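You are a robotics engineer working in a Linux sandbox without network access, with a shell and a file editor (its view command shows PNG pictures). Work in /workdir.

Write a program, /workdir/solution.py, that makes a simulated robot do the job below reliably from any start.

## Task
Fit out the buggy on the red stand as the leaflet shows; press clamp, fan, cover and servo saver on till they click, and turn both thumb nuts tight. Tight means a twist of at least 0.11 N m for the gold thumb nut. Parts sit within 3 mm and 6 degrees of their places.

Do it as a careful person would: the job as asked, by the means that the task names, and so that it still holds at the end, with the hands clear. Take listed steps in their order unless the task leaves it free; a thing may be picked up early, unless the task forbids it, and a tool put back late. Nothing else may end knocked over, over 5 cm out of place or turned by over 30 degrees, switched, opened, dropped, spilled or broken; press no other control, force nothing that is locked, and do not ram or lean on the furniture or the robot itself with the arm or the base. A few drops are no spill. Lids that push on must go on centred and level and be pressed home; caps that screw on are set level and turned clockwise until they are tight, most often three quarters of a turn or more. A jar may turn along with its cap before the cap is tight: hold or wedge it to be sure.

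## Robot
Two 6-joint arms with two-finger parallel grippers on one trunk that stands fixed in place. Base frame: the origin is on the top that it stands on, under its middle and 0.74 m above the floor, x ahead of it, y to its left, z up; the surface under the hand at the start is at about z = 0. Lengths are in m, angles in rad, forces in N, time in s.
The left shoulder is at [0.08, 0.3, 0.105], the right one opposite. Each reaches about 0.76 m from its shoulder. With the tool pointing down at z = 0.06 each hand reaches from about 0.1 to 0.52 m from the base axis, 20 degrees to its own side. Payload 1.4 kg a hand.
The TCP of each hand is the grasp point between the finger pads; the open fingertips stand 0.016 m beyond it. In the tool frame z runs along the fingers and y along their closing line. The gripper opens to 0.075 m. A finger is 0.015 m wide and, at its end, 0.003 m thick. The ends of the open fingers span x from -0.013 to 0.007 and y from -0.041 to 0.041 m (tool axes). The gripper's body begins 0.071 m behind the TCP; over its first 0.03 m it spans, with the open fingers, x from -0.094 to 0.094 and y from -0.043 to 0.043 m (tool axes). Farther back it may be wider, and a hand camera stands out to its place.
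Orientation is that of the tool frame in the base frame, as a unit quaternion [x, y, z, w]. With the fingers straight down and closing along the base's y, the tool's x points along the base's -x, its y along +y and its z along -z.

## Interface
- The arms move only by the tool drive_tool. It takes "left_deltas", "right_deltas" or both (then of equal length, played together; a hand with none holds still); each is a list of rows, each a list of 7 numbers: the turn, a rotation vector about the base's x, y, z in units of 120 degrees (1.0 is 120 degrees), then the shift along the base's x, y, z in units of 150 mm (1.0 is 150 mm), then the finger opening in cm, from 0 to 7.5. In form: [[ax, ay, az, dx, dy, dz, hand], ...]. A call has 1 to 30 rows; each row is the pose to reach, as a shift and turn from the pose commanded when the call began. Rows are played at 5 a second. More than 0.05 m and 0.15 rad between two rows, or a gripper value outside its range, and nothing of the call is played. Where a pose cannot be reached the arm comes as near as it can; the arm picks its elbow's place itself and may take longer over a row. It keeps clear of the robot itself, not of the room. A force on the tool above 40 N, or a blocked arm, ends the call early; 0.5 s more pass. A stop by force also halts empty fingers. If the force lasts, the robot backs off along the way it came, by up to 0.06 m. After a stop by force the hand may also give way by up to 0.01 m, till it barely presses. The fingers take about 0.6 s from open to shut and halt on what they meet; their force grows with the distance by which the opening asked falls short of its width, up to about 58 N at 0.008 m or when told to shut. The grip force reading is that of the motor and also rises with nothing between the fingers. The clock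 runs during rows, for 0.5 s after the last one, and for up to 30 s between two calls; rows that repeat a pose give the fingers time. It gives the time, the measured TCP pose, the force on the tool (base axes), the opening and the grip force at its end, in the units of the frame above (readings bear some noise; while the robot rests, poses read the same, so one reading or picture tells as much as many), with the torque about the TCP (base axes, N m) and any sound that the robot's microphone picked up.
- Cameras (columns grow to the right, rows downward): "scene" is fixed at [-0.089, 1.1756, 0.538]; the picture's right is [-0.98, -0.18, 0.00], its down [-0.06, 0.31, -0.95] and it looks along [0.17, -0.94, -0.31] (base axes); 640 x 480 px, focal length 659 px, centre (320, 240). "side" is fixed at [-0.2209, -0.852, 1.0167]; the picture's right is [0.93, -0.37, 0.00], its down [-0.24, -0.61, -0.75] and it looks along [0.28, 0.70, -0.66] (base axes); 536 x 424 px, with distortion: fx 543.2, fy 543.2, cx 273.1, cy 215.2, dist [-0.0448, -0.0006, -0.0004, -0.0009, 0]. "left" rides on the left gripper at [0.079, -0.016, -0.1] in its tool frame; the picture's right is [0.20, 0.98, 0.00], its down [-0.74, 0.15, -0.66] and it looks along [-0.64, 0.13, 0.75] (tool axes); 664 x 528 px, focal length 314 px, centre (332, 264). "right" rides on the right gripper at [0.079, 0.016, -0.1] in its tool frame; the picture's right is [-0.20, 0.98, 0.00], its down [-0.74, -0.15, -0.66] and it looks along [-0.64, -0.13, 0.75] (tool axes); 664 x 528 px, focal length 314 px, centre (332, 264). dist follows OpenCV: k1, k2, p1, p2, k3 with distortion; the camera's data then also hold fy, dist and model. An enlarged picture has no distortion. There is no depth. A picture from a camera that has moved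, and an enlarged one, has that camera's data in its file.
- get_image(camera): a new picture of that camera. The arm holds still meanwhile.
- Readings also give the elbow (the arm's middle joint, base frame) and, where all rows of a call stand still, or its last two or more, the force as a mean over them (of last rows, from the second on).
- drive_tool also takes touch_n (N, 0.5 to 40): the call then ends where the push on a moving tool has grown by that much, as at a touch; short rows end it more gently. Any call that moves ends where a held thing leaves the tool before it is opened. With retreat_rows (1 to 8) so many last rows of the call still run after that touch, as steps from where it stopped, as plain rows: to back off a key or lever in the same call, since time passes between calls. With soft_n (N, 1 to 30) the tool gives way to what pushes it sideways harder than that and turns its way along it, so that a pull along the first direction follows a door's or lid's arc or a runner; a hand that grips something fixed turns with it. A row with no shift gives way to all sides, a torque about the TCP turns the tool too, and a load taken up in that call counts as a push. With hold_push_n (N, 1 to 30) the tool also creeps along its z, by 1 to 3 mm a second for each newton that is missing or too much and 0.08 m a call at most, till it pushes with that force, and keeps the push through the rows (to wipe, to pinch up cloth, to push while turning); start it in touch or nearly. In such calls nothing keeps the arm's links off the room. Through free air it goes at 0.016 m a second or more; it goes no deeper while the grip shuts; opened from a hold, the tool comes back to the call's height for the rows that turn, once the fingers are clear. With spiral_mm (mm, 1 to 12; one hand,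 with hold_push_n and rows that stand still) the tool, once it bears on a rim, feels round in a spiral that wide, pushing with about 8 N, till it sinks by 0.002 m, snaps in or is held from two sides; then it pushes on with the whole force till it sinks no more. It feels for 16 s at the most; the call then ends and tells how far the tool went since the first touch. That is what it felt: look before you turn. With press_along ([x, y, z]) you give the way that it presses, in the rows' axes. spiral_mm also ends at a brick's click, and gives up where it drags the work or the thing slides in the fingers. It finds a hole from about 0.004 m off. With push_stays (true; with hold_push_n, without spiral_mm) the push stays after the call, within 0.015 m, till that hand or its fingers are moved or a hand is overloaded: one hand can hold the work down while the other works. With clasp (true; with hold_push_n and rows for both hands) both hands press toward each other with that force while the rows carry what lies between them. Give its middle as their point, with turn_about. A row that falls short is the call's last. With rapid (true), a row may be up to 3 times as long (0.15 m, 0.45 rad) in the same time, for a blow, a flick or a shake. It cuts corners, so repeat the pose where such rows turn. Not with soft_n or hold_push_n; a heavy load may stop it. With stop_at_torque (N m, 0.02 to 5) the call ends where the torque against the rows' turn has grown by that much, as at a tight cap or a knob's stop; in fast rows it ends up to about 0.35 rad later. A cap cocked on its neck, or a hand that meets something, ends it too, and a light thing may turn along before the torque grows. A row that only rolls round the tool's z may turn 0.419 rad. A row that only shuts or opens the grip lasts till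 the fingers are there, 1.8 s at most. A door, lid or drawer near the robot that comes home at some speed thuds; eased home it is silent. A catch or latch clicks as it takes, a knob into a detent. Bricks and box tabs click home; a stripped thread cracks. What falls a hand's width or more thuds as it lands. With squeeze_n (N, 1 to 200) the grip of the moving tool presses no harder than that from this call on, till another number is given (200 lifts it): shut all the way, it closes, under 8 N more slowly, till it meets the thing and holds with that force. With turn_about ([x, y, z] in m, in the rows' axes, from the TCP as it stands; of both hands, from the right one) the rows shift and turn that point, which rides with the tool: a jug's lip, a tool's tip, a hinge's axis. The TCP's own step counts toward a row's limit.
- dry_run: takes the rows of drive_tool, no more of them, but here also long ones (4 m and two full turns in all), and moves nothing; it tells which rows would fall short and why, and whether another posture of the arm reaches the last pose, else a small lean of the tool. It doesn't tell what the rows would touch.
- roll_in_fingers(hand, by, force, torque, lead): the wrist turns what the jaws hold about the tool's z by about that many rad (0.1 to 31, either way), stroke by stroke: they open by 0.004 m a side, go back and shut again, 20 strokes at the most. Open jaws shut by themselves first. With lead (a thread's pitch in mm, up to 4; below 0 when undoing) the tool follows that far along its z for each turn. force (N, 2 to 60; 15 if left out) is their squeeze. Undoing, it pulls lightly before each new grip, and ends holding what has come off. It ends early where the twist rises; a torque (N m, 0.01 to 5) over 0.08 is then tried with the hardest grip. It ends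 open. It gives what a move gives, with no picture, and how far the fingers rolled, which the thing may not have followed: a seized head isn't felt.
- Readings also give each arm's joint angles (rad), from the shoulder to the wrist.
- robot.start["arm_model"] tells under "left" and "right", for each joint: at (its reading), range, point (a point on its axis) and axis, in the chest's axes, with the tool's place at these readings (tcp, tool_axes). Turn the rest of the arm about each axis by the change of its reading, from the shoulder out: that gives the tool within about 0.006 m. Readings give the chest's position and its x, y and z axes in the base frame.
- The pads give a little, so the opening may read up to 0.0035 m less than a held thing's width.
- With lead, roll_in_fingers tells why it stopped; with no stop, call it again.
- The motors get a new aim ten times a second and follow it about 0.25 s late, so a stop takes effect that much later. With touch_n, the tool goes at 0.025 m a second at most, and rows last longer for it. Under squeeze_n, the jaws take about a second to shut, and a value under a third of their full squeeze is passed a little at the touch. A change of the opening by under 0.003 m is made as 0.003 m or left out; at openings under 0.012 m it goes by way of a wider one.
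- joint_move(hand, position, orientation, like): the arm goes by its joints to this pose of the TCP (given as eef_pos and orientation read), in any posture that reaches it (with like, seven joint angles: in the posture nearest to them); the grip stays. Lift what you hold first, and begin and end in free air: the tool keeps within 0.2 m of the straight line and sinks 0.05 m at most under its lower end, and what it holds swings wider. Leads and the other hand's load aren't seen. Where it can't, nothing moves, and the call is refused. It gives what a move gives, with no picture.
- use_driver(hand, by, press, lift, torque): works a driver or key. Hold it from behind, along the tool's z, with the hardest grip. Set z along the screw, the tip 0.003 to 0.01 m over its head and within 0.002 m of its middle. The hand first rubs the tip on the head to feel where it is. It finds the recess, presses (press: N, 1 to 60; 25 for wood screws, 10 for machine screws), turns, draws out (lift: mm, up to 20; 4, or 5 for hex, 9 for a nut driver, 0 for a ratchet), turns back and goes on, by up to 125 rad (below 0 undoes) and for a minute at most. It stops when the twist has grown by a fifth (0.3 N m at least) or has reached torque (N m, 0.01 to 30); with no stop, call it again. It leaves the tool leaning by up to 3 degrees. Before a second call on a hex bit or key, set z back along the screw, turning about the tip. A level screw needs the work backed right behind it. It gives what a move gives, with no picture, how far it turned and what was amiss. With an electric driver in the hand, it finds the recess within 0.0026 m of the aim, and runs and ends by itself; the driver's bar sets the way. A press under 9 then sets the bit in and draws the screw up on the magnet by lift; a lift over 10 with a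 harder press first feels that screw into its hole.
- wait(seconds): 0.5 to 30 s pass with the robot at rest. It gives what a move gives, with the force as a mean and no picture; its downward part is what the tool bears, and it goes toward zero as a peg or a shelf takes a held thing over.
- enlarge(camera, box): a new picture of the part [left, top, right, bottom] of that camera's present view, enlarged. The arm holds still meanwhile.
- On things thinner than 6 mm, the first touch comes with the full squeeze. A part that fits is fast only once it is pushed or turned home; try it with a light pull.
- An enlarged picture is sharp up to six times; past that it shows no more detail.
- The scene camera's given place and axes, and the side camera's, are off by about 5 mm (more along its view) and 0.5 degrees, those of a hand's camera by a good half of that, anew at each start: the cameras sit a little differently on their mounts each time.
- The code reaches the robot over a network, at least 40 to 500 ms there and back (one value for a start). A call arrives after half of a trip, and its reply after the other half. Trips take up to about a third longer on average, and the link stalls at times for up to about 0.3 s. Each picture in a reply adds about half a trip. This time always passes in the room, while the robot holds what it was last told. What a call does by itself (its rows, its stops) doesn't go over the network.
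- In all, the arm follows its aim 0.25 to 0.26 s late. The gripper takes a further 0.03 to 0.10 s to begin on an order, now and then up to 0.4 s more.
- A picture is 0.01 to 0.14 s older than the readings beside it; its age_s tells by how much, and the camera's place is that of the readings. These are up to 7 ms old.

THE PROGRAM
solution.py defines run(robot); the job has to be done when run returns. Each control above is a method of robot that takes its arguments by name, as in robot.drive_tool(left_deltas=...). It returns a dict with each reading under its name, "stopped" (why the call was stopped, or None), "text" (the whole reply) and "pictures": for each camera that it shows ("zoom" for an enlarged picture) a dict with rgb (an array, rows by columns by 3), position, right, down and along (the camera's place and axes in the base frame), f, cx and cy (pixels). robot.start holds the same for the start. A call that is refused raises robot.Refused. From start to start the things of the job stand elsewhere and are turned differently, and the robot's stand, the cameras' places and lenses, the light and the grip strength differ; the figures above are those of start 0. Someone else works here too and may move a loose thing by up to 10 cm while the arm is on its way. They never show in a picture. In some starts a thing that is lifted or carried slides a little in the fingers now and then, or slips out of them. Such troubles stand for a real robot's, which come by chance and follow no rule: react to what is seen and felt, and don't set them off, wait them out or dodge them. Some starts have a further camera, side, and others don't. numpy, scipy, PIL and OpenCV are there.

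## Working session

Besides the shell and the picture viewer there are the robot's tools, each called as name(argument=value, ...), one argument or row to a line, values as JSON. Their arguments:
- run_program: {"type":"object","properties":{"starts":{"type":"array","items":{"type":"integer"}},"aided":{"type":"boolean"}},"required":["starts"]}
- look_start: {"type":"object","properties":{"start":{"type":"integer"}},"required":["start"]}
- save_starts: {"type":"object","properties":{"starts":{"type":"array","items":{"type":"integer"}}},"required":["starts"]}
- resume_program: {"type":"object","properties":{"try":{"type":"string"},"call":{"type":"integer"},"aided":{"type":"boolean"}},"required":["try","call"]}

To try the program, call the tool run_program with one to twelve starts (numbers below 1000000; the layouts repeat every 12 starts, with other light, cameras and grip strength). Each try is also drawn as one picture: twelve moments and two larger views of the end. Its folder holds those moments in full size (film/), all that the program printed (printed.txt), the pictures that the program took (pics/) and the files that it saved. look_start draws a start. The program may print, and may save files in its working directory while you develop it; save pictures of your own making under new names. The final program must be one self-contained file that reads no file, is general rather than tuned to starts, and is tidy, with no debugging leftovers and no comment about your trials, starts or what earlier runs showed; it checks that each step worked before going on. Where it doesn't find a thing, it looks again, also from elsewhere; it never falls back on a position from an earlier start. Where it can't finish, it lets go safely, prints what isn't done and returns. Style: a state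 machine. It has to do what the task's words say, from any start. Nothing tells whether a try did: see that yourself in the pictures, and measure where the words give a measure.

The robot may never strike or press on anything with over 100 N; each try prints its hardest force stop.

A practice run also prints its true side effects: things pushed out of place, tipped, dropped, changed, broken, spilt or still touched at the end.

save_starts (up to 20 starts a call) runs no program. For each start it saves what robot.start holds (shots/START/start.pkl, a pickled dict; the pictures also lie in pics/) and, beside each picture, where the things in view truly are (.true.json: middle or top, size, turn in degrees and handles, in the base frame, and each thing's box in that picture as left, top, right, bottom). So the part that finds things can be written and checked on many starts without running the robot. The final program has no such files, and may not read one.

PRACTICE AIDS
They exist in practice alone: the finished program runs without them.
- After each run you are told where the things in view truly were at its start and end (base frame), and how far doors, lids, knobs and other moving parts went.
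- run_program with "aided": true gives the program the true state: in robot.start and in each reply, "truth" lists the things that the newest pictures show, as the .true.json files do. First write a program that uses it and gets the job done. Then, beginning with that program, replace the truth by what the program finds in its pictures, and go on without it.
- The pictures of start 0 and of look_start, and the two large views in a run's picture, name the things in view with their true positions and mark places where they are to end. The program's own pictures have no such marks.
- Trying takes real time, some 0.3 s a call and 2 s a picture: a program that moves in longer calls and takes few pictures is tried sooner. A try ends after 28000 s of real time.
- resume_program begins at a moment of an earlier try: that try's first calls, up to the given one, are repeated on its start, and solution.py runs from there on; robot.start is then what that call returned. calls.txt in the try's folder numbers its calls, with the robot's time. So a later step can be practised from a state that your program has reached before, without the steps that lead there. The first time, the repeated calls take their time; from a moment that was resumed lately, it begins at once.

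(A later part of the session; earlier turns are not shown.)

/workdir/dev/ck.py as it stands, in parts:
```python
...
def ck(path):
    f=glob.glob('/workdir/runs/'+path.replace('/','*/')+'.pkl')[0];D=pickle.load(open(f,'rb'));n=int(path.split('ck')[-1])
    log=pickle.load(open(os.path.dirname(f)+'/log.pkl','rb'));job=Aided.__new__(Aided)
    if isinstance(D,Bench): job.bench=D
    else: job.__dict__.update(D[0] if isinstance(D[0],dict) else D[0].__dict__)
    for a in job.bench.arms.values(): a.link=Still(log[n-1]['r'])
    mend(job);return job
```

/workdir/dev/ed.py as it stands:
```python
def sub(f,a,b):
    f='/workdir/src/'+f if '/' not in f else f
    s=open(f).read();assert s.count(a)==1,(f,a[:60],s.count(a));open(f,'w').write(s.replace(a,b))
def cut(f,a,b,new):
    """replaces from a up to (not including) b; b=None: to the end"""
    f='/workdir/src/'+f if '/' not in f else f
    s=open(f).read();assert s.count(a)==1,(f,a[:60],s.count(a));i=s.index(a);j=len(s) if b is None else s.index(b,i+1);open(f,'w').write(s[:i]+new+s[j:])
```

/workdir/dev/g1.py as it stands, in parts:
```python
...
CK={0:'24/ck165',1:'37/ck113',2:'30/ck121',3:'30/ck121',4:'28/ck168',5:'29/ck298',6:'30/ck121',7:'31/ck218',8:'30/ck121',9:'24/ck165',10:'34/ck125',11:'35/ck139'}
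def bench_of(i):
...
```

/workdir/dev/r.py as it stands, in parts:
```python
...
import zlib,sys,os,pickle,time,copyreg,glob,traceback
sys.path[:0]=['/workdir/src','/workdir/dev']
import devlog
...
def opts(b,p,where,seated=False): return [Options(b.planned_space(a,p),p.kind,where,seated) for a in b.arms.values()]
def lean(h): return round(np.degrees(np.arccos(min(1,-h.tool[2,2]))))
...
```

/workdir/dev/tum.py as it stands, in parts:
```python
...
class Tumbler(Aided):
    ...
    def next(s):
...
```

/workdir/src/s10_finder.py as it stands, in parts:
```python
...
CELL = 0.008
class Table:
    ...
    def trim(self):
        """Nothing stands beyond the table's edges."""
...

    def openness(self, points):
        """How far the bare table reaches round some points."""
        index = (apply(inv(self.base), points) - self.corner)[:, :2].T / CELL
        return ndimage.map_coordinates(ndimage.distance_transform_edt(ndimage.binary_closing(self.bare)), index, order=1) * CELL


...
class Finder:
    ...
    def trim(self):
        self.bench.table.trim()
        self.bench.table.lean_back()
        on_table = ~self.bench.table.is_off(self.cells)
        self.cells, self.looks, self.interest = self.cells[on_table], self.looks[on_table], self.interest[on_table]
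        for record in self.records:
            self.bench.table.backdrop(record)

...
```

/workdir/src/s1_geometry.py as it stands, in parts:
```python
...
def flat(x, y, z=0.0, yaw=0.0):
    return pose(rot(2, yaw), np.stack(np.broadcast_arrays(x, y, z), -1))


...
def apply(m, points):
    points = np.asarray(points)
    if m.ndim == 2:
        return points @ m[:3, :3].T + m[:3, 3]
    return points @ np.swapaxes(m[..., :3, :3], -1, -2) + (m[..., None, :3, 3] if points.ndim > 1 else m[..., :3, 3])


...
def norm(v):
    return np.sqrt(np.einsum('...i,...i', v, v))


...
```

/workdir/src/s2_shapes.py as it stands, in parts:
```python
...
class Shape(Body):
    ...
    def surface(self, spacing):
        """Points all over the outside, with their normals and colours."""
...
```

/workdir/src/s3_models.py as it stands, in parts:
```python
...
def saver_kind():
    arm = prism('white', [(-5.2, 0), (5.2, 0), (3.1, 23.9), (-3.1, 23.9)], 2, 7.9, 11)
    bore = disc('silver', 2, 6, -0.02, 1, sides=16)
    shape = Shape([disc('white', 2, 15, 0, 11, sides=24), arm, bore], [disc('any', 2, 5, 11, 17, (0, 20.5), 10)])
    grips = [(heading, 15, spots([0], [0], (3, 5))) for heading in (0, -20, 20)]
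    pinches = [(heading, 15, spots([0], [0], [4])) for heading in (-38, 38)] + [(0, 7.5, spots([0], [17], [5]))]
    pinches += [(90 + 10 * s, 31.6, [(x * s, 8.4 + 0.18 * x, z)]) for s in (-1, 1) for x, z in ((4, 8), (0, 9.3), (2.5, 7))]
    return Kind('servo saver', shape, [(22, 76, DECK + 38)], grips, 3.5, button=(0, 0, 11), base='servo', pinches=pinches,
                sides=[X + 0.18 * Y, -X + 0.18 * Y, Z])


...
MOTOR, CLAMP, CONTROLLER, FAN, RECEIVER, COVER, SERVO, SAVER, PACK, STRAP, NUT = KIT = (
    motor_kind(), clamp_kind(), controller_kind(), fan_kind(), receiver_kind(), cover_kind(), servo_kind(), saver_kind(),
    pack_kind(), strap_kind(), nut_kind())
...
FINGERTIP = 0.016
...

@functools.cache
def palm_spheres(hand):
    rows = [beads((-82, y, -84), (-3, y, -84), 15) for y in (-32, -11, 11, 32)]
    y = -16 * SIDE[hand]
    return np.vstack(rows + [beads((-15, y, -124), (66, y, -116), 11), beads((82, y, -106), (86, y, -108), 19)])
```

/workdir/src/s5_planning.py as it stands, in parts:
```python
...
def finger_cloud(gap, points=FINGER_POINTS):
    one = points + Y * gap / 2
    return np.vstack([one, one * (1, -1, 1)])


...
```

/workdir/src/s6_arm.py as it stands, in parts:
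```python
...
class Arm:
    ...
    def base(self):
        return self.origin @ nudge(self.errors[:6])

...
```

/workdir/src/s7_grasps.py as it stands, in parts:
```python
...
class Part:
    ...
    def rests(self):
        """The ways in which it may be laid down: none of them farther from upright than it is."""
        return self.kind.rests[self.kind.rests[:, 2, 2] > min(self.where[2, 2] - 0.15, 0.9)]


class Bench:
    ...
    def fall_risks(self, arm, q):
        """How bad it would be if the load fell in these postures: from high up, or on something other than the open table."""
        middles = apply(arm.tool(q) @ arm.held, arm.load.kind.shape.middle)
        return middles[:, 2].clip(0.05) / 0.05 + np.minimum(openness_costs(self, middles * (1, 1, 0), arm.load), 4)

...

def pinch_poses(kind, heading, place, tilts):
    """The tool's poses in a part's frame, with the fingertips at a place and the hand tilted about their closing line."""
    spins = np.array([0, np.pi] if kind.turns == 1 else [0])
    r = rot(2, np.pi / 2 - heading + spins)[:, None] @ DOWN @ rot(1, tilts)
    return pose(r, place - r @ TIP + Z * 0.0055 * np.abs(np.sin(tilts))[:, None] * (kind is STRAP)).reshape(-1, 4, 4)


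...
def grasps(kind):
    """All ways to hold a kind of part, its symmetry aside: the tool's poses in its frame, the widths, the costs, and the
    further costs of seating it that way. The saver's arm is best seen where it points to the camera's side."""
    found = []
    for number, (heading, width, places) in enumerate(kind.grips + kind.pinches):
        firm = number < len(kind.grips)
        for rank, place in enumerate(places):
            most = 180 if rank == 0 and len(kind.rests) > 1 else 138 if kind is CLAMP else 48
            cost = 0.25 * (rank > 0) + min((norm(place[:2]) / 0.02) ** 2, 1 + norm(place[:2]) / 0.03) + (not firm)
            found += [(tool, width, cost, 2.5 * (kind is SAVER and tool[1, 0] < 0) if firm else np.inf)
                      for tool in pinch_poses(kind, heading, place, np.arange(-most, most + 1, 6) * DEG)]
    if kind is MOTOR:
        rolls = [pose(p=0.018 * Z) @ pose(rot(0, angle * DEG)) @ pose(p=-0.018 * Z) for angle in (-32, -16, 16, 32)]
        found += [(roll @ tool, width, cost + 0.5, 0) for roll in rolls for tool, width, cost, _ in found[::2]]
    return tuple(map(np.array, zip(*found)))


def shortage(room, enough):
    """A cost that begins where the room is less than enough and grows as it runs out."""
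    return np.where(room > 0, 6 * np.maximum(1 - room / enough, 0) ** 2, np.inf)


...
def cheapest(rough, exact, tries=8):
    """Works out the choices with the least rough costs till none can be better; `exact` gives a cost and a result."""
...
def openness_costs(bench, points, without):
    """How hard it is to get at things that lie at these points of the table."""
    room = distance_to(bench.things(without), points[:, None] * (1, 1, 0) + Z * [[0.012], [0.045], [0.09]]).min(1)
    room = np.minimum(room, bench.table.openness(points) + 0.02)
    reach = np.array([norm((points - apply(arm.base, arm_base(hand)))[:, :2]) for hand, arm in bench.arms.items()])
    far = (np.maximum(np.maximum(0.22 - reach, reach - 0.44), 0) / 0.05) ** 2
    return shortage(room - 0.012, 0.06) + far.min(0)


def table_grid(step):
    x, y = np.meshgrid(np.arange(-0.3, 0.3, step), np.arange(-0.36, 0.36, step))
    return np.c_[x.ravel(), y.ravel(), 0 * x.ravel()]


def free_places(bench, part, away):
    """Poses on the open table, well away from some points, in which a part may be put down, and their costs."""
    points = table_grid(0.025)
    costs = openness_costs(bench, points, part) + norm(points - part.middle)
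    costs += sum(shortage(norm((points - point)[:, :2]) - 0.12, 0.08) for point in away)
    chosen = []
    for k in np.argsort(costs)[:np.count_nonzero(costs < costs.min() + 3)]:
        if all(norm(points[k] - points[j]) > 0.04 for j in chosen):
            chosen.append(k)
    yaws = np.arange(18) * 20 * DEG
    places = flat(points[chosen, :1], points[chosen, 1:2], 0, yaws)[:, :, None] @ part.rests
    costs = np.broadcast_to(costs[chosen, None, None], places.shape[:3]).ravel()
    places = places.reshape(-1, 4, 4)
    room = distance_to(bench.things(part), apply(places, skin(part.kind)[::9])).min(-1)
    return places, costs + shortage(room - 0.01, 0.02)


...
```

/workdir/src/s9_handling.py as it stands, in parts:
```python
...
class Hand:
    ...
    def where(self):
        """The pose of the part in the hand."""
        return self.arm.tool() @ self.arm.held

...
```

```bash
cd /workdir; cat > /tmp/e1.py <<'EOF'
import sys; sys.path.insert(0,'/workdir/dev')
from ed import *
sub('s3_models.py', """((4, 8), (0, 9.3), (2.5, 7))""", """((3.6, 8), (0.5, 9.8))""")
sub('s7_grasps.py', """@functools.cache
def grasps(kind):""", """def bites(kind, tools, width):
    \"\"\"How far the fingers lap over what they close on, for the worse of the two.\"\"\"
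    x, y, z = np.moveaxis(apply(inv(tools), fine_skin(kind)), -1, 0)
    depth = np.min([FINGERTIP - z, 0.006 - x, x + 0.005 + 0.9 * (FINGERTIP - z)], 0)
    return np.min([np.where(side * y > width / 2 - 0.0012, depth, 0).max(1) for side in (-1, 1)], 0)


@functools.cache
def grasps(kind):""")
sub('s7_grasps.py', """def pinch_poses(kind""", """@functools.cache
def fine_skin(kind):
    return np.vstack([kind.shape.surface(kind.shape.radius / 15)[0], kind.shape.corners])


def pinch_poses(kind""")
sub('s7_grasps.py', """            found += [(tool, width, cost, 2.5 * (kind is SAVER and tool[1, 0] < 0) if firm else np.inf)
                      for tool in pinch_poses(kind, heading, place, np.arange(-most, most + 1, 6) * DEG)]
""", """            tools = pinch_poses(kind, heading, place, np.arange(-most, most + 1, 6) * DEG)
            found += [(tool, width, cost + slight, 2.5 * (kind is SAVER and tool[1, 0] < 0) if firm else np.inf)
                      for tool, slight in zip(tools, shortage(bites(kind, tools, width) - 0.0008, 0.002)) if slight < 4]
""")
sub('s7_grasps.py', """    return shortage(room - 0.012, 0.06) + far.min(0)
""", """    return shortage(room - 0.012, 0.06) + far.min(0)


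def edge_costs(bench, points):
    \"\"\"How likely it is that what falls at these points rolls off the table.\"\"\"
    return 5 * np.maximum(1 - bench.table.depth_in(~bench.table.beyond, points) / 0.16, 0) ** 2
""")
sub('s7_grasps.py', """bench.table.openness(points) + 0.02)""", """bench.table.depth_in(bench.table.bare, points) + 0.02)""")
sub('s7_grasps.py', """        return middles[:, 2].clip(0.05) / 0.05 + np.minimum(openness_costs(self, middles * (1, 1, 0), arm.load), 4)""",
"""        below = middles * (1, 1, 0)
        return middles[:, 2].clip(0.05) / 0.05 + np.minimum(openness_costs(self, below, arm.load), 4) + edge_costs(self, below)""")
sub('s7_grasps.py', """    costs = openness_costs(bench, points, part) + norm(points - part.middle)
""", """    costs = openness_costs(bench, points, part) + edge_costs(bench, points) + norm(points - part.middle)
""")
sub('s10_finder.py', '''    def openness(self, points):
        """How far the bare table reaches round some points."""
        index = (apply(inv(self.base), points) - self.corner)[:, :2].T / CELL
        return ndimage.map_coordinates(ndimage.distance_transform_edt(ndimage.binary_closing(self.bare)), index, order=1) * CELL
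''', '''    def depth_in(self, cells, points):
        """How far some marked cells reach round some points."""
        index = (apply(inv(self.base), points) - self.corner)[:, :2].T / CELL
        return ndimage.map_coordinates(ndimage.distance_transform_edt(ndimage.binary_closing(cells)), index, order=1) * CELL
''')
EOF
python /tmp/e1.py; grep -n "openness(" dev/*.py src/*.py; cat > dev/h6.py <<'EOF'
import sys,time; sys.path.insert(0,'/workdir/src')
from s7_grasps import *
for kind in KIT:
    t=time.time();tools,widths,costs,seat=grasps(kind)
    b=np.concatenate([bites(kind,tools[k:k+1],widths[k]) for k in range(len(tools))])*1000
    tilt=np.arccos(np.clip(-tools[:,2,2],-1,1))/DEG
    print(kind.name,len(b),len(fine_skin(kind)),'bite<2.8:',(b<2.8).sum(),'upright-ish:',((b<2.8)&(tilt<50)).sum(),round(time.time()-t,2))
EOF
python dev/h6.py; cat dev/h5.py | head -40
```

```text
motor 750 1962 bite<2.8: 54 upright-ish: 0 0.32
clamp 357 3538 bite<2.8: 0 upright-ish: 0 0.3
speed controller 292 2854 bite<2.8: 0 upright-ish: 0 0.38
fan 95 1906 bite<2.8: 0 upright-ish: 0 0.08
receiver 584 1930 bite<2.8: 0 upright-ish: 0 0.23
cover 190 1780 bite<2.8: 0 upright-ish: 0 0.11
servo 662 1863 bite<2.8: 15 upright-ish: 0 0.23
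servo saver 971 1228 bite<2.8: 128 upright-ish: 40 0.21
pack 374 1263 bite<2.8: 0 upright-ish: 0 0.17
strap 51 544 bite<2.8: 0 upright-ish: 0 0.05
thumb nut 78 1822 bite<2.8: 5 upright-ish: 0 0.1
"""offline: every kind in every rest on the open table -> moves till seated"""
from g6 import *
b0=bench_of(int(sys.argv[1]))
for k in eval(sys.argv[2]):
  for pat in patterns(k,True)[1:]:
    b=bench_of(int(sys.argv[1]));step=[s[0] for s in STEPS].index(k)
    for kk,seat in STEPS[:step]: p=next(p for p in b.parts if p.kind is kk and p.seat is None);p.where=p.seat=seat
    p=next(p for p in b.parts if p.kind is k);g=table_grid(.025);c=openness_costs(b,g,p);r=np.random.default_rng(step+int(pat.rest[2,0]*5+9))
    p.where=flat(*g[r.choice(np.nonzero(c<2)[0]),:2],0,r.uniform(0,6.28))@pat.rest
    j=Dry.__new__(Dry);j.bench=b;j.step=step;j.setbacks=j.rakings=0;j.pushed=None;j.t=time.time();j.finder=types.SimpleNamespace(missing=lambda:[])
    print(k.name,(-pat.rest[2,:3]).round(2)+0,(p.middle*1000).round());st=j.choose
    for n in range(16):
        st=j.attempt(st)
        if j.step>step: break
    else: print('  LOOP')
```

```bash
cd /workdir; cat dev/both.sh; (cd dev; timeout 280 python h5.py 4 "[SAVER]" > /tmp/a1.txt 2>&1 &  timeout 280 python h5.py 7 "[SAVER,NUT]" > /tmp/a2.txt 2>&1; wait); cut -c1-170 /tmp/a1.txt /tmp/a2.txt | tail -70
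```

```text
#!/bin/bash
# both.sh script evenlist oddlist [args]
cd /workdir; s=$1; a=$2; b=$3; shift 3
python dev/$s "$a" "$@" > /tmp/a.txt 2>&1 & python dev/$s "$b" "$@" > /tmp/b.txt 2>&1; wait; cat /tmp/a.txt /tmp/b.txt | sed -E 's/\[ +/[/g; s/\. +/ /g; s/\.\]/]/g' | cut -c1-170
servo saver [0.98 0.18 0.  ] [ 100. -210.    6.]
  rake servo s [ 100. -210.] strap r 0.7/0>13.6/0 z 3 by [66. 38.] 1s
Traceback (most recent call last):
  File "/workdir/dev/h5.py", line 13, in <module>
    st=j.attempt(st)
  File "/workdir/src/s11_job.py", line 25, in attempt
    return state()
  File "/workdir/dev/g6.py", line 8, in take
    x.where=shifted(x.where,g.shift-unit(g.shift)*RAKE_GAP);s.pushed=x;s.hand=Hand(s.bench,a.arm);s.set_aside();s.pushed=None;p.where=s.holds[1].where
                                                                                                  ~~~~~~~~~~~^^
  File "/workdir/src/s11_job.py", line 157, in set_aside
    move = staged_move(self.bench, self.part, [(space, self.holds[0])], self.seat_options(self.part), away)[1]
           ~~~~~~~~~~~^^^^^^^^^^^^^^^^^^^^^^^^^^^^^^^^^^^^^^^^^^^^^^^^^^^^^^^^^^^^^^^^^^^^^^^^^^^^^^^^^^^^^
  File "/workdir/src/s7_grasps.py", line 404, in staged_move
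    places, place_costs = free_places(bench, part, away)
                          ~~~~~~~~~~~^^^^^^^^^^^^^^^^^^^
  File "/workdir/src/s7_grasps.py", line 340, in free_places
    costs = openness_costs(bench, points, part) + edge_costs(bench, points) + norm(points - part.middle)
                                                  ~~~~~~~~~~^^^^^^^^^^^^^^^
  File "/workdir/src/s7_grasps.py", line 329, in edge_costs
    return 5 * np.maximum(1 - bench.table.depth_in(~bench.table.beyond, points) / 0.16, 0) ** 2
                                                    ^^^^^^^^^^^^^^^^^^
AttributeError: 'Table' object has no attribute 'beyond'
servo saver [0.98 0.18 0.  ] [ 150. -235.    6.]
  rake servo s [ 150. -235.] strap l 0.0/0>12.4/0 z 3 by [ 0. 31.] 1s
Traceback (most recent call last):
  File "/workdir/dev/h5.py", line 13, in <module>
    st=j.attempt(st)
  File "/workdir/src/s11_job.py", line 25, in attempt
    return state()
  File "/workdir/dev/g6.py", line 8, in take
    x.where=shifted(x.where,g.shift-unit(g.shift)*RAKE_GAP);s.pushed=x;s.hand=Hand(s.bench,a.arm);s.set_aside();s.pushed=None;p.where=s.holds[1].where
                                                                                                  ~~~~~~~~~~~^^
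  File "/workdir/src/s11_job.py", line 157, in set_aside
    move = staged_move(self.bench, self.part, [(space, self.holds[0])], self.seat_options(self.part), away)[1]
           ~~~~~~~~~~~^^^^^^^^^^^^^^^^^^^^^^^^^^^^^^^^^^^^^^^^^^^^^^^^^^^^^^^^^^^^^^^^^^^^^^^^^^^^^^^^^^^^^
  File "/workdir/src/s7_grasps.py", line 404, in staged_move
    places, place_costs = free_places(bench, part, away)
                          ~~~~~~~~~~~^^^^^^^^^^^^^^^^^^^
  File "/workdir/src/s7_grasps.py", line 340, in free_places
    costs = openness_costs(bench, points, part) + edge_costs(bench, points) + norm(points - part.middle)
                                                  ~~~~~~~~~~^^^^^^^^^^^^^^^
  File "/workdir/src/s7_grasps.py", line 329, in edge_costs
    return 5 * np.maximum(1 - bench.table.depth_in(~bench.table.beyond, points) / 0.16, 0) ** 2
                                                    ^^^^^^^^^^^^^^^^^^
AttributeError: 'Table' object has no attribute 'beyond'
```

```bash
cd /workdir; cat dev/g1.py; cat dev/g6.py; ls runs/040_start*/ck*.pkl | awk -F/ '{print $2}' | uniq -c; ls runs/040_start56/ck*; cat dev/ck.py
```

```text
"""offline benches: carved table of a run + true parts"""
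from ck import *
import json
class Fake:
    def __init__(s,st): s.start=st
HID={0:(.254,-.083),6:(.329,-.023),9:(.285,-.163)}
def truth_of(i):
    T={}
    for f in glob.glob(f'/workdir/shots/{i}/pics/*.true.json'):
        for t in json.load(open(f))['things']:
            if 'size' in t: T[t['name'],tuple(t['centre'])]=t
    return list(T.values())
CK={0:'24/ck165',1:'37/ck113',2:'30/ck121',3:'30/ck121',4:'28/ck168',5:'29/ck298',6:'30/ck121',7:'31/ck218',8:'30/ck121',9:'24/ck165',10:'34/ck125',11:'35/ck139'}
def bench_of(i):
    f=f'/tmp/table{i}.pkl'
    if not os.path.exists(f): pickle.dump(ck('034_start'+CK[i]).bench.table,open(f,'wb'))
    st=pickle.load(open(f'/workdir/shots/{i}/start.pkl','rb'));L=Link(Fake(st));A={h:Arm(L,h) for h in HANDS}
    for a in A.values(): a.origin=inv(BB(i))
    b=Bench(A);b.buggy=[(BUGGY,np.eye(4))];b.table=pickle.load(open(f,'rb'));b.table.lean_back()
    b.parts=[Part(k,w) for k,w in true_parts(truth_of(i),i)]
    if i in HID and sum(p.kind is NUT for p in b.parts)<2: b.parts.append(Part(NUT,inv(BB(i))@flat(*HID[i])))
    if i==2: b.parts.append(Part(COVER,inv(BB(i))@flat(.362,.132,0,-76*DEG)))
    for p in b.parts: b.table.account_for(*p.thing,.012+.5*p.kind.shape.high[2])
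    b.parts.sort(key=lambda p:KIT.index(p.kind));return b
def graspable(b,p): return min(cheapest(o.costs,o.hold)[0] for o in opts(b,p,p.where))
"""the whole plan offline, with raking: the job's own choices, moves done by magic"""
from g1 import *
class Dry(Job):
    def take(s):
        a,g=s.holds;p=s.part;t=f'{p.kind.name[:7]} {a.arm.hand[0]} {a.cost:.1f}/{lean(a)}>{g.cost:.1f}/{lean(g)}'
        if isinstance(g,Sweep):
            x=g.pushed;print('  rake',x.kind.name[:7],(x.middle[:2]*1000).round(),t,'z',round(g.where[2,3]*1000),'by',(g.shift[:2]*1000).round(),f'{time.time()-s.t:.0f}s',flush=True)
            x.where=shifted(x.where,g.shift-unit(g.shift)*RAKE_GAP);s.pushed=x;s.hand=Hand(s.bench,a.arm);s.set_aside();s.pushed=None;p.where=s.holds[1].where
        elif g.seated:
            if a.cost>5 or g.cost>6: print('  seat',t,flush=True)
            p.where=p.seat=g.where;s.step+=1;s.rakings=0
        else: p.where=resting(p.kind,g.where);print('  move',t,(p.middle[:2]*1000).round(),f'{time.time()-s.t:.0f}s',flush=True)
        s.t=time.time();return s.choose
    def recover(s):
        print('  TROUBLE',s.trouble);k,seat=STEPS[s.step];p=s.loose(k)[0];p.where=p.seat=seat;s.step+=1;s.rakings=0;return s.choose
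    def finish(s): pass
def dry(b,step=0):
    j=Dry.__new__(Dry);j.bench=b;j.step=step;j.setbacks=j.rakings=0;j.pushed=None;j.t=time.time();j.finder=types.SimpleNamespace(missing=lambda:[]);j.run(j.choose)
if __name__=='__main__':
  for i in eval(sys.argv[1]): print('layout',i,flush=True);dry(bench_of(i))
     36 040_start56
     39 040_start57
     37 040_start58
     34 040_start59
     38 040_start60
     42 040_start62
     40 040_start63
     41 040_start64
     35 040_start65
      5 040_start66
     34 040_start67
runs/040_start56/ck144.pkl
runs/040_start56/ck177.pkl
runs/040_start56/ck181.pkl
runs/040_start56/ck192.pkl
runs/040_start56/ck216.pkl
runs/040_start56/ck235.pkl
runs/040_start56/ck245.pkl
runs/040_start56/ck269.pkl
runs/040_start56/ck279.pkl
runs/040_start56/ck303.pkl
runs/040_start56/ck344.pkl
runs/040_start56/ck367.pkl
runs/040_start56/ck378.pkl
runs/040_start56/ck404.pkl
runs/040_start56/ck413.pkl
runs/040_start56/ck445.pkl
runs/040_start56/ck454.pkl
runs/040_start56/ck502.pkl
runs/040_start56/ck524.pkl
runs/040_start56/ck536.pkl
runs/040_start56/ck558.pkl
runs/040_start56/ck576.pkl
runs/040_start56/ck580.pkl
runs/040_start56/ck598.pkl
runs/040_start56/ck608.pkl
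runs/040_start56/ck633.pkl
runs/040_start56/ck654.pkl
runs/040_start56/ck662.pkl
runs/040_start56/ck685.pkl
runs/040_start56/ck695.pkl
runs/040_start56/ck724.pkl
runs/040_start56/ck736.pkl
runs/040_start56/ck824.pkl
runs/040_start56/ck842.pkl
runs/040_start56/ck858.pkl
runs/040_start56/ck949.pkl
"""offline loading of a checkpoint: ck('025/ck376') -> job-like object with a still link"""
from r import *
class Still:
    def __init__(s,state): s.state=state;s.clicks=0
def ck(path):
    f=glob.glob('/workdir/runs/'+path.replace('/','*/')+'.pkl')[0];D=pickle.load(open(f,'rb'));n=int(path.split('ck')[-1])
    log=pickle.load(open(os.path.dirname(f)+'/log.pkl','rb'));job=Aided.__new__(Aided)
    if isinstance(D,Bench): job.bench=D
    else: job.__dict__.update(D[0] if isinstance(D[0],dict) else D[0].__dict__)
    for a in job.bench.arms.values(): a.link=Still(log[n-1]['r'])
    mend(job);return job
```

```bash
cd /workdir; rm -f /tmp/table*.pkl; python - <<'EOF'
import sys; sys.path.insert(0,'/workdir/dev')
from ed import *
sub('/workdir/dev/g1.py',"""    if not os.path.exists(f): pickle.dump(ck('034_start'+CK[i]).bench.table,open(f,'wb'))
""","""    if not os.path.exists(f):
        if i==1: t=ck('034_start'+CK[i]).bench.table;t.beyond=np.zeros_like(t.bare)
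        else:
            s=56+(i-56)%12;n=min(int(x.split('ck')[-1][:-4]) for x in glob.glob(f'/workdir/runs/040_start{s}/ck*.pkl'));t=ck(f'040_start{s}/ck{n}').bench.table
        t.trim();pickle.dump(t,open(f,'wb'))
""")
EOF
cat > dev/h7.py <<'EOF'
from g6 import *
for i in range(12):
    b=bench_of(i);t=b.table;c=t.cells[~t.beyond];print(i,(c.min(0)[:2]*1000).round(),(c.max(0)[:2]*1000).round(),(b.arms['left'].base[:2,3]*1000).round())
b=bench_of(4);p=next(p for p in b.parts if p.kind is SAVER)
for rest in SAVER.rests:
    p.where=flat(.1,-.21,0,1)@rest
    for o in opts(b,p,p.where):
        k=o.costs.argmin();print(rest[2,:3].round(1),o.costs.min().round(1),grasps(SAVER)[2][k].round(1),grasps(SAVER)[1][k],cheapest(o.costs,o.hold)[0])
EOF
cd dev; python h7.py
```

```text
0 [-361. -880.] [442. 322.] [-270.  -45.]
1 [ -361. -1127.] [431. 317.] [-320. -295.]
2 [-368. -878.] [453. 330.] [-270.  -45.]
3 [-358. -877.] [434. 323.] [-320.  -45.]
4 [-378. -878.] [443. 336.] [-270.  -45.]
5 [ -364. -1023.] [436. 329.] [-320. -195.]
6 [-367. -931.] [456. 327.] [-320.  -95.]
7 [ -366. -1112.] [445. 349.] [-320. -295.]
8 [-361. -931.] [442. 327.] [-320.  -95.]
9 [-384. -881.] [447. 330.] [-270.  -45.]
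10 [-366. -880.] [443. 326.] [-270.  -45.]
11 [-361. -879.] [444. 321.] [-270.  -45.]
[0. 0. 1.] inf 0.0 0.015 inf
[0. 0. 1.] inf 0.0 0.015 inf
[-1.  -0.2  0. ] inf 0.0 0.015 inf
[-1.  -0.2  0. ] inf 0.0 0.015 inf
[ 1.  -0.2  0. ] inf 0.0 0.015 inf
[ 1.  -0.2  0. ] inf 0.0 0.015 inf
[ 0.  0. -1.] inf 0.0 0.015 inf
[ 0.  0. -1.] inf 0.0 0.015 inf
```

```bash
cd /workdir/dev; cat > h7.py <<'EOF'
from g6 import *
b=bench_of(4);p=next(p for p in b.parts if p.kind is SAVER)
g=table_grid(.025);c=openness_costs(b,g,p)+edge_costs(b,g);print([(tuple((g[k,:2]*1000).round()),c[k].round(1)) for k in np.argsort(c)[:12]])
for rest in SAVER.rests:
    p.where=flat(*g[c.argmin(),:2],0,1)@rest
    for o in opts(b,p,p.where):
        k=o.costs.argmin();print(rest[2,:3].round(1),o.costs.min().round(1),grasps(SAVER)[2][k].round(1),grasps(SAVER)[1][k],cheapest(o.costs,o.hold)[0])
EOF
python h7.py | sed 's/np.float64//g'; timeout 280 python h5.py 4 "[SAVER]" > /tmp/a1.txt 2>&1 &  timeout 280 python h5.py 7 "[SAVER]" > /tmp/a2.txt 2>&1; wait; cut -c1-170 /tmp/a1.txt /tmp/a2.txt | tail -70
```

```text
[(((200.0), (-260.0)), (0.0)), (((200.0), (-235.0)), (0.0)), (((225.0), (-260.0)), (0.0)), (((-150.0), (-35.0)), (0.0)), (((225.0), (-235.0)), (0.0)), (((200.0), (-210.0)), (0.0)), (((-150.0), (-60.0)), (0.2)), (((225.0), (-210.0)), (0.2)), (((-250.0), (90.0)), (0.3)), (((-225.0), (-185.0)), (0.3)), (((-250.0), (-160.0)), (0.3)), (((250.0), (-260.0)), (0.3))]
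[0. 0. 1.] 7.5 1.7 0.0075 10.465881425260406
[0. 0. 1.] 0.0 0.0 0.015 0.0
[-1.  -0.2  0. ] inf 0.0 0.015 inf
[-1.  -0.2  0. ] inf 0.0 0.015 inf
[ 1.  -0.2  0. ] inf 0.0 0.015 inf
[ 1.  -0.2  0. ] inf 0.0 0.015 inf
[ 0.  0. -1.] 5.5 0.0 0.015 8.588403601581797
[ 0.  0. -1.] 0.0 0.0 0.015 0.0
servo saver [0.98 0.18 0.  ] [ 100. -210.    6.]
  rake servo s [ 100. -210.] strap r 0.0/0>14.7/0 z 3 by [73. 20.] 2s
  TROUBLE there is no way to take the servo saver
servo saver [-0.98  0.18  0.  ] [-50. 290.   6.]
  move strap r 0.0/0>0.0/0 [150. -10.] 2s
  rake servo s [-50. 290.] strap l 0.1/0>12.5/0 z 3 by [ 54. -54.] 2s
  move servo s l 8.2/42>5.9/25 [-221.   64.] 5s
  TROUBLE there is no way to take the servo saver
servo saver [0. 0. 1.] [175.  40.   3.]
  TROUBLE there is no way to take the servo saver
servo saver [0.98 0.18 0.  ] [ 175. -235.    6.]
  rake servo s [ 175. -235.] strap r 0.7/24>12.9/24 z 3 by [-13.  49.] 2s
  move thumb n l 0.0/6>0.0/6 [150.  15.] 5s
  TROUBLE there is no way to take the servo saver
servo saver [-0.98  0.18  0.  ] [ 50. 290.   6.]
  move servo s l 7.2/42>5.9/25 [176. 136.] 3s
  TROUBLE there is no way to take the servo saver
servo saver [0. 0. 1.] [-300.  215.    3.]
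  TROUBLE there is no way to take the servo saver
```

```bash
cd /workdir/dev; cat > h7.py <<'EOF'
from g6 import *
T,W,C,S=grasps(SAVER)
for rest in SAVER.rests[1::2]:
    t=rest@T;lean=np.arccos(np.clip(-t[:,2,2],-1,1))/DEG
    for k in np.nonzero((lean<50)&(np.abs(t[:,2,1])<.1)&(W>.03))[0]:
        low=apply(t[k],finger_cloud(W[k],FINGER_EDGES))[:,2].min()
        if t[k,2,0]>=0: print((apply(T[k],TIP)*1000).round(1),lean[k].round(),'low',(low*1000).round(1),'bite',(bites(SAVER,T[k:k+1],W[k])*1000).round(1),C[k].round(1))
    print()
EOF
python h7.py
```

```text
[-0.5  8.5  9.8] 42.0 low 2.2 bite [1.2] 5.1
[-0.5  8.5  9.8] 48.0 low -10.1 bite [1.3] 4.4

[-0.5  8.5  9.8] 0.0 low 1.2 bite [1.9] 2.4
[-0.5  8.5  9.8] 6.0 low 0.6 bite [1.9] 2.5
[-0.5  8.5  9.8] 12.0 low 0.1 bite [1.8] 2.6
[-0.5  8.5  9.8] 18.0 low -0.5 bite [1.8] 2.8
[-0.5  8.5  9.8] 24.0 low -1.0 bite [1.7] 3.0
[-0.5  8.5  9.8] 30.0 low -1.6 bite [1.6] 3.4
[-0.5  8.5  9.8] 36.0 low -2.0 bite [1.5] 3.8
[-0.5  8.5  9.8] 42.0 low -2.9 bite [1.3] 4.4
[-0.5  8.5  9.8] 48.0 low -15.2 bite [1.2] 5.1
[-0.5  8.5  9.8] 0.0 low 1.2 bite [1.9] 2.4
[-0.5  8.5  9.8] 6.0 low 0.6 bite [2.4] 1.4
[-0.5  8.5  9.8] 12.0 low 0.1 bite [2.9] 1.2
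[-0.5  8.5  9.8] 18.0 low -0.5 bite [3.4] 1.2
[-0.5  8.5  9.8] 24.0 low -1.0 bite [3.8] 1.2
[-0.5  8.5  9.8] 30.0 low -1.6 bite [4.1] 1.2
[-0.5  8.5  9.8] 36.0 low -2.0 bite [4.5] 1.2
[-0.5  8.5  9.8] 42.0 low -2.9 bite [4.6] 1.2
[-0.5  8.5  9.8] 48.0 low -15.2 bite [4.3] 1.2
[0.5 8.5 9.8] 0.0 low 1.2 bite [1.9] 2.4
[0.5 8.5 9.8] 6.0 low 0.6 bite [2.4] 1.4
[0.5 8.5 9.8] 12.0 low 0.1 bite [2.9] 1.2
[0.5 8.5 9.8] 18.0 low -0.5 bite [3.4] 1.2
[0.5 8.5 9.8] 24.0 low -1.0 bite [3.8] 1.2
[0.5 8.5 9.8] 30.0 low -1.6 bite [4.1] 1.2
[0.5 8.5 9.8] 36.0 low -2.0 bite [4.5] 1.2
[0.5 8.5 9.8] 42.0 low -2.9 bite [4.6] 1.2
[0.5 8.5 9.8] 48.0 low -15.2 bite [4.3] 1.2
[0.5 8.5 9.8] 0.0 low 1.2 bite [1.9] 2.4
[0.5 8.5 9.8] 6.0 low 0.6 bite [1.9] 2.5
[0.5 8.5 9.8] 12.0 low 0.1 bite [1.8] 2.6
[0.5 8.5 9.8] 18.0 low -0.5 bite [1.8] 2.8
[0.5 8.5 9.8] 24.0 low -1.0 bite [1.7] 3.0
[0.5 8.5 9.8] 30.0 low -1.6 bite [1.6] 3.4
[0.5 8.5 9.8] 36.0 low -2.0 bite [1.5] 3.8
[0.5 8.5 9.8] 42.0 low -2.9 bite [1.3] 4.4
[0.5 8.5 9.8] 48.0 low -15.2 bite [1.2] 5.1
```

```bash
cd /workdir; sed -i 's/pinches += \[(90 + 10 \* s, 31.6/pinches += [(90 - 10 * s, 31.6/' src/s3_models.py; cd dev; python h7.py | head -24;  timeout 280 python h5.py 4 "[SAVER]" > /tmp/a1.txt 2>&1 &  timeout 280 python h5.py 7 "[SAVER]" > /tmp/a2.txt 2>&1; wait; cut -c1-170 /tmp/a1.txt /tmp/a2.txt | tail -70
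```

```text
[3.6 9.  8. ] 6.0 low 1.7 bite [4.3] 1.2
[3.6 9.  8. ] 12.0 low 1.1 bite [4.6] 1.2
[3.6 9.  8. ] 18.0 low 0.6 bite [4.7] 1.2
[3.6 9.  8. ] 24.0 low 0.0 bite [4.9] 1.2
[3.6 9.  8. ] 30.0 low -0.5 bite [5.] 1.2
[3.6 9.  8. ] 36.0 low -1.0 bite [5.] 1.2
[3.6 9.  8. ] 42.0 low -1.9 bite [4.7] 1.2
[3.6 9.  8. ] 48.0 low -14.2 bite [4.4] 1.2
[3.6 9.  8. ] 0.0 low 2.3 bite [4.] 1.2
[3.6 9.  8. ] 6.0 low 1.7 bite [4.] 1.2
[3.6 9.  8. ] 12.0 low 1.1 bite [4.] 1.2
[3.6 9.  8. ] 18.0 low 0.6 bite [3.9] 1.2
[3.6 9.  8. ] 24.0 low 0.0 bite [3.7] 1.2
[3.6 9.  8. ] 30.0 low -0.5 bite [3.5] 1.2
[3.6 9.  8. ] 36.0 low -1.0 bite [3.2] 1.2
[3.6 9.  8. ] 42.0 low -1.9 bite [2.9] 1.2
[3.6 9.  8. ] 48.0 low -14.2 bite [2.6] 1.3
[0.5 8.5 9.8] 18.0 low 3.7 bite [1.2] 5.0
[0.5 8.5 9.8] 24.0 low 3.2 bite [1.3] 4.6
[0.5 8.5 9.8] 30.0 low 2.7 bite [1.4] 4.3
[0.5 8.5 9.8] 36.0 low 2.2 bite [1.4] 4.1
[0.5 8.5 9.8] 42.0 low 1.3 bite [1.4] 3.9
[0.5 8.5 9.8] 48.0 low -11.1 bite [1.5] 3.8
[0.5 8.5 9.8] 12.0 low 4.3 bite [1.2] 4.8
servo saver [0.98 0.18 0.  ] [ 100. -210.    6.]
  move servo s r 5.9/36>5.8/33 [-152.   48.] 5s
servo saver [-0.98  0.18  0.  ] [-50. 290.   6.]
  move servo s l 5.7/36>5.4/33 [-234.   65.] 4s
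servo saver [0. 0. 1.] [175.  40.   3.]
  TROUBLE there is no way to take the servo saver
servo saver [0.98 0.18 0.  ] [ 175. -235.    6.]
  move servo s l 5.7/36>5.4/33 [167.  62.] 4s
servo saver [-0.98  0.18  0.  ] [ 50. 290.   6.]
  move servo s l 1.2/0>1.2/0 [175.  90.] 3s
  move servo s l 5.7/36>5.4/33 [143. 210.] 3s
servo saver [0. 0. 1.] [-300.  215.    3.]
  move servo s l 7.2/24>8.2/42 [-227.  214.] 3s
  move servo s l 5.7/36>5.4/33 [-227.  206.] 2s
```

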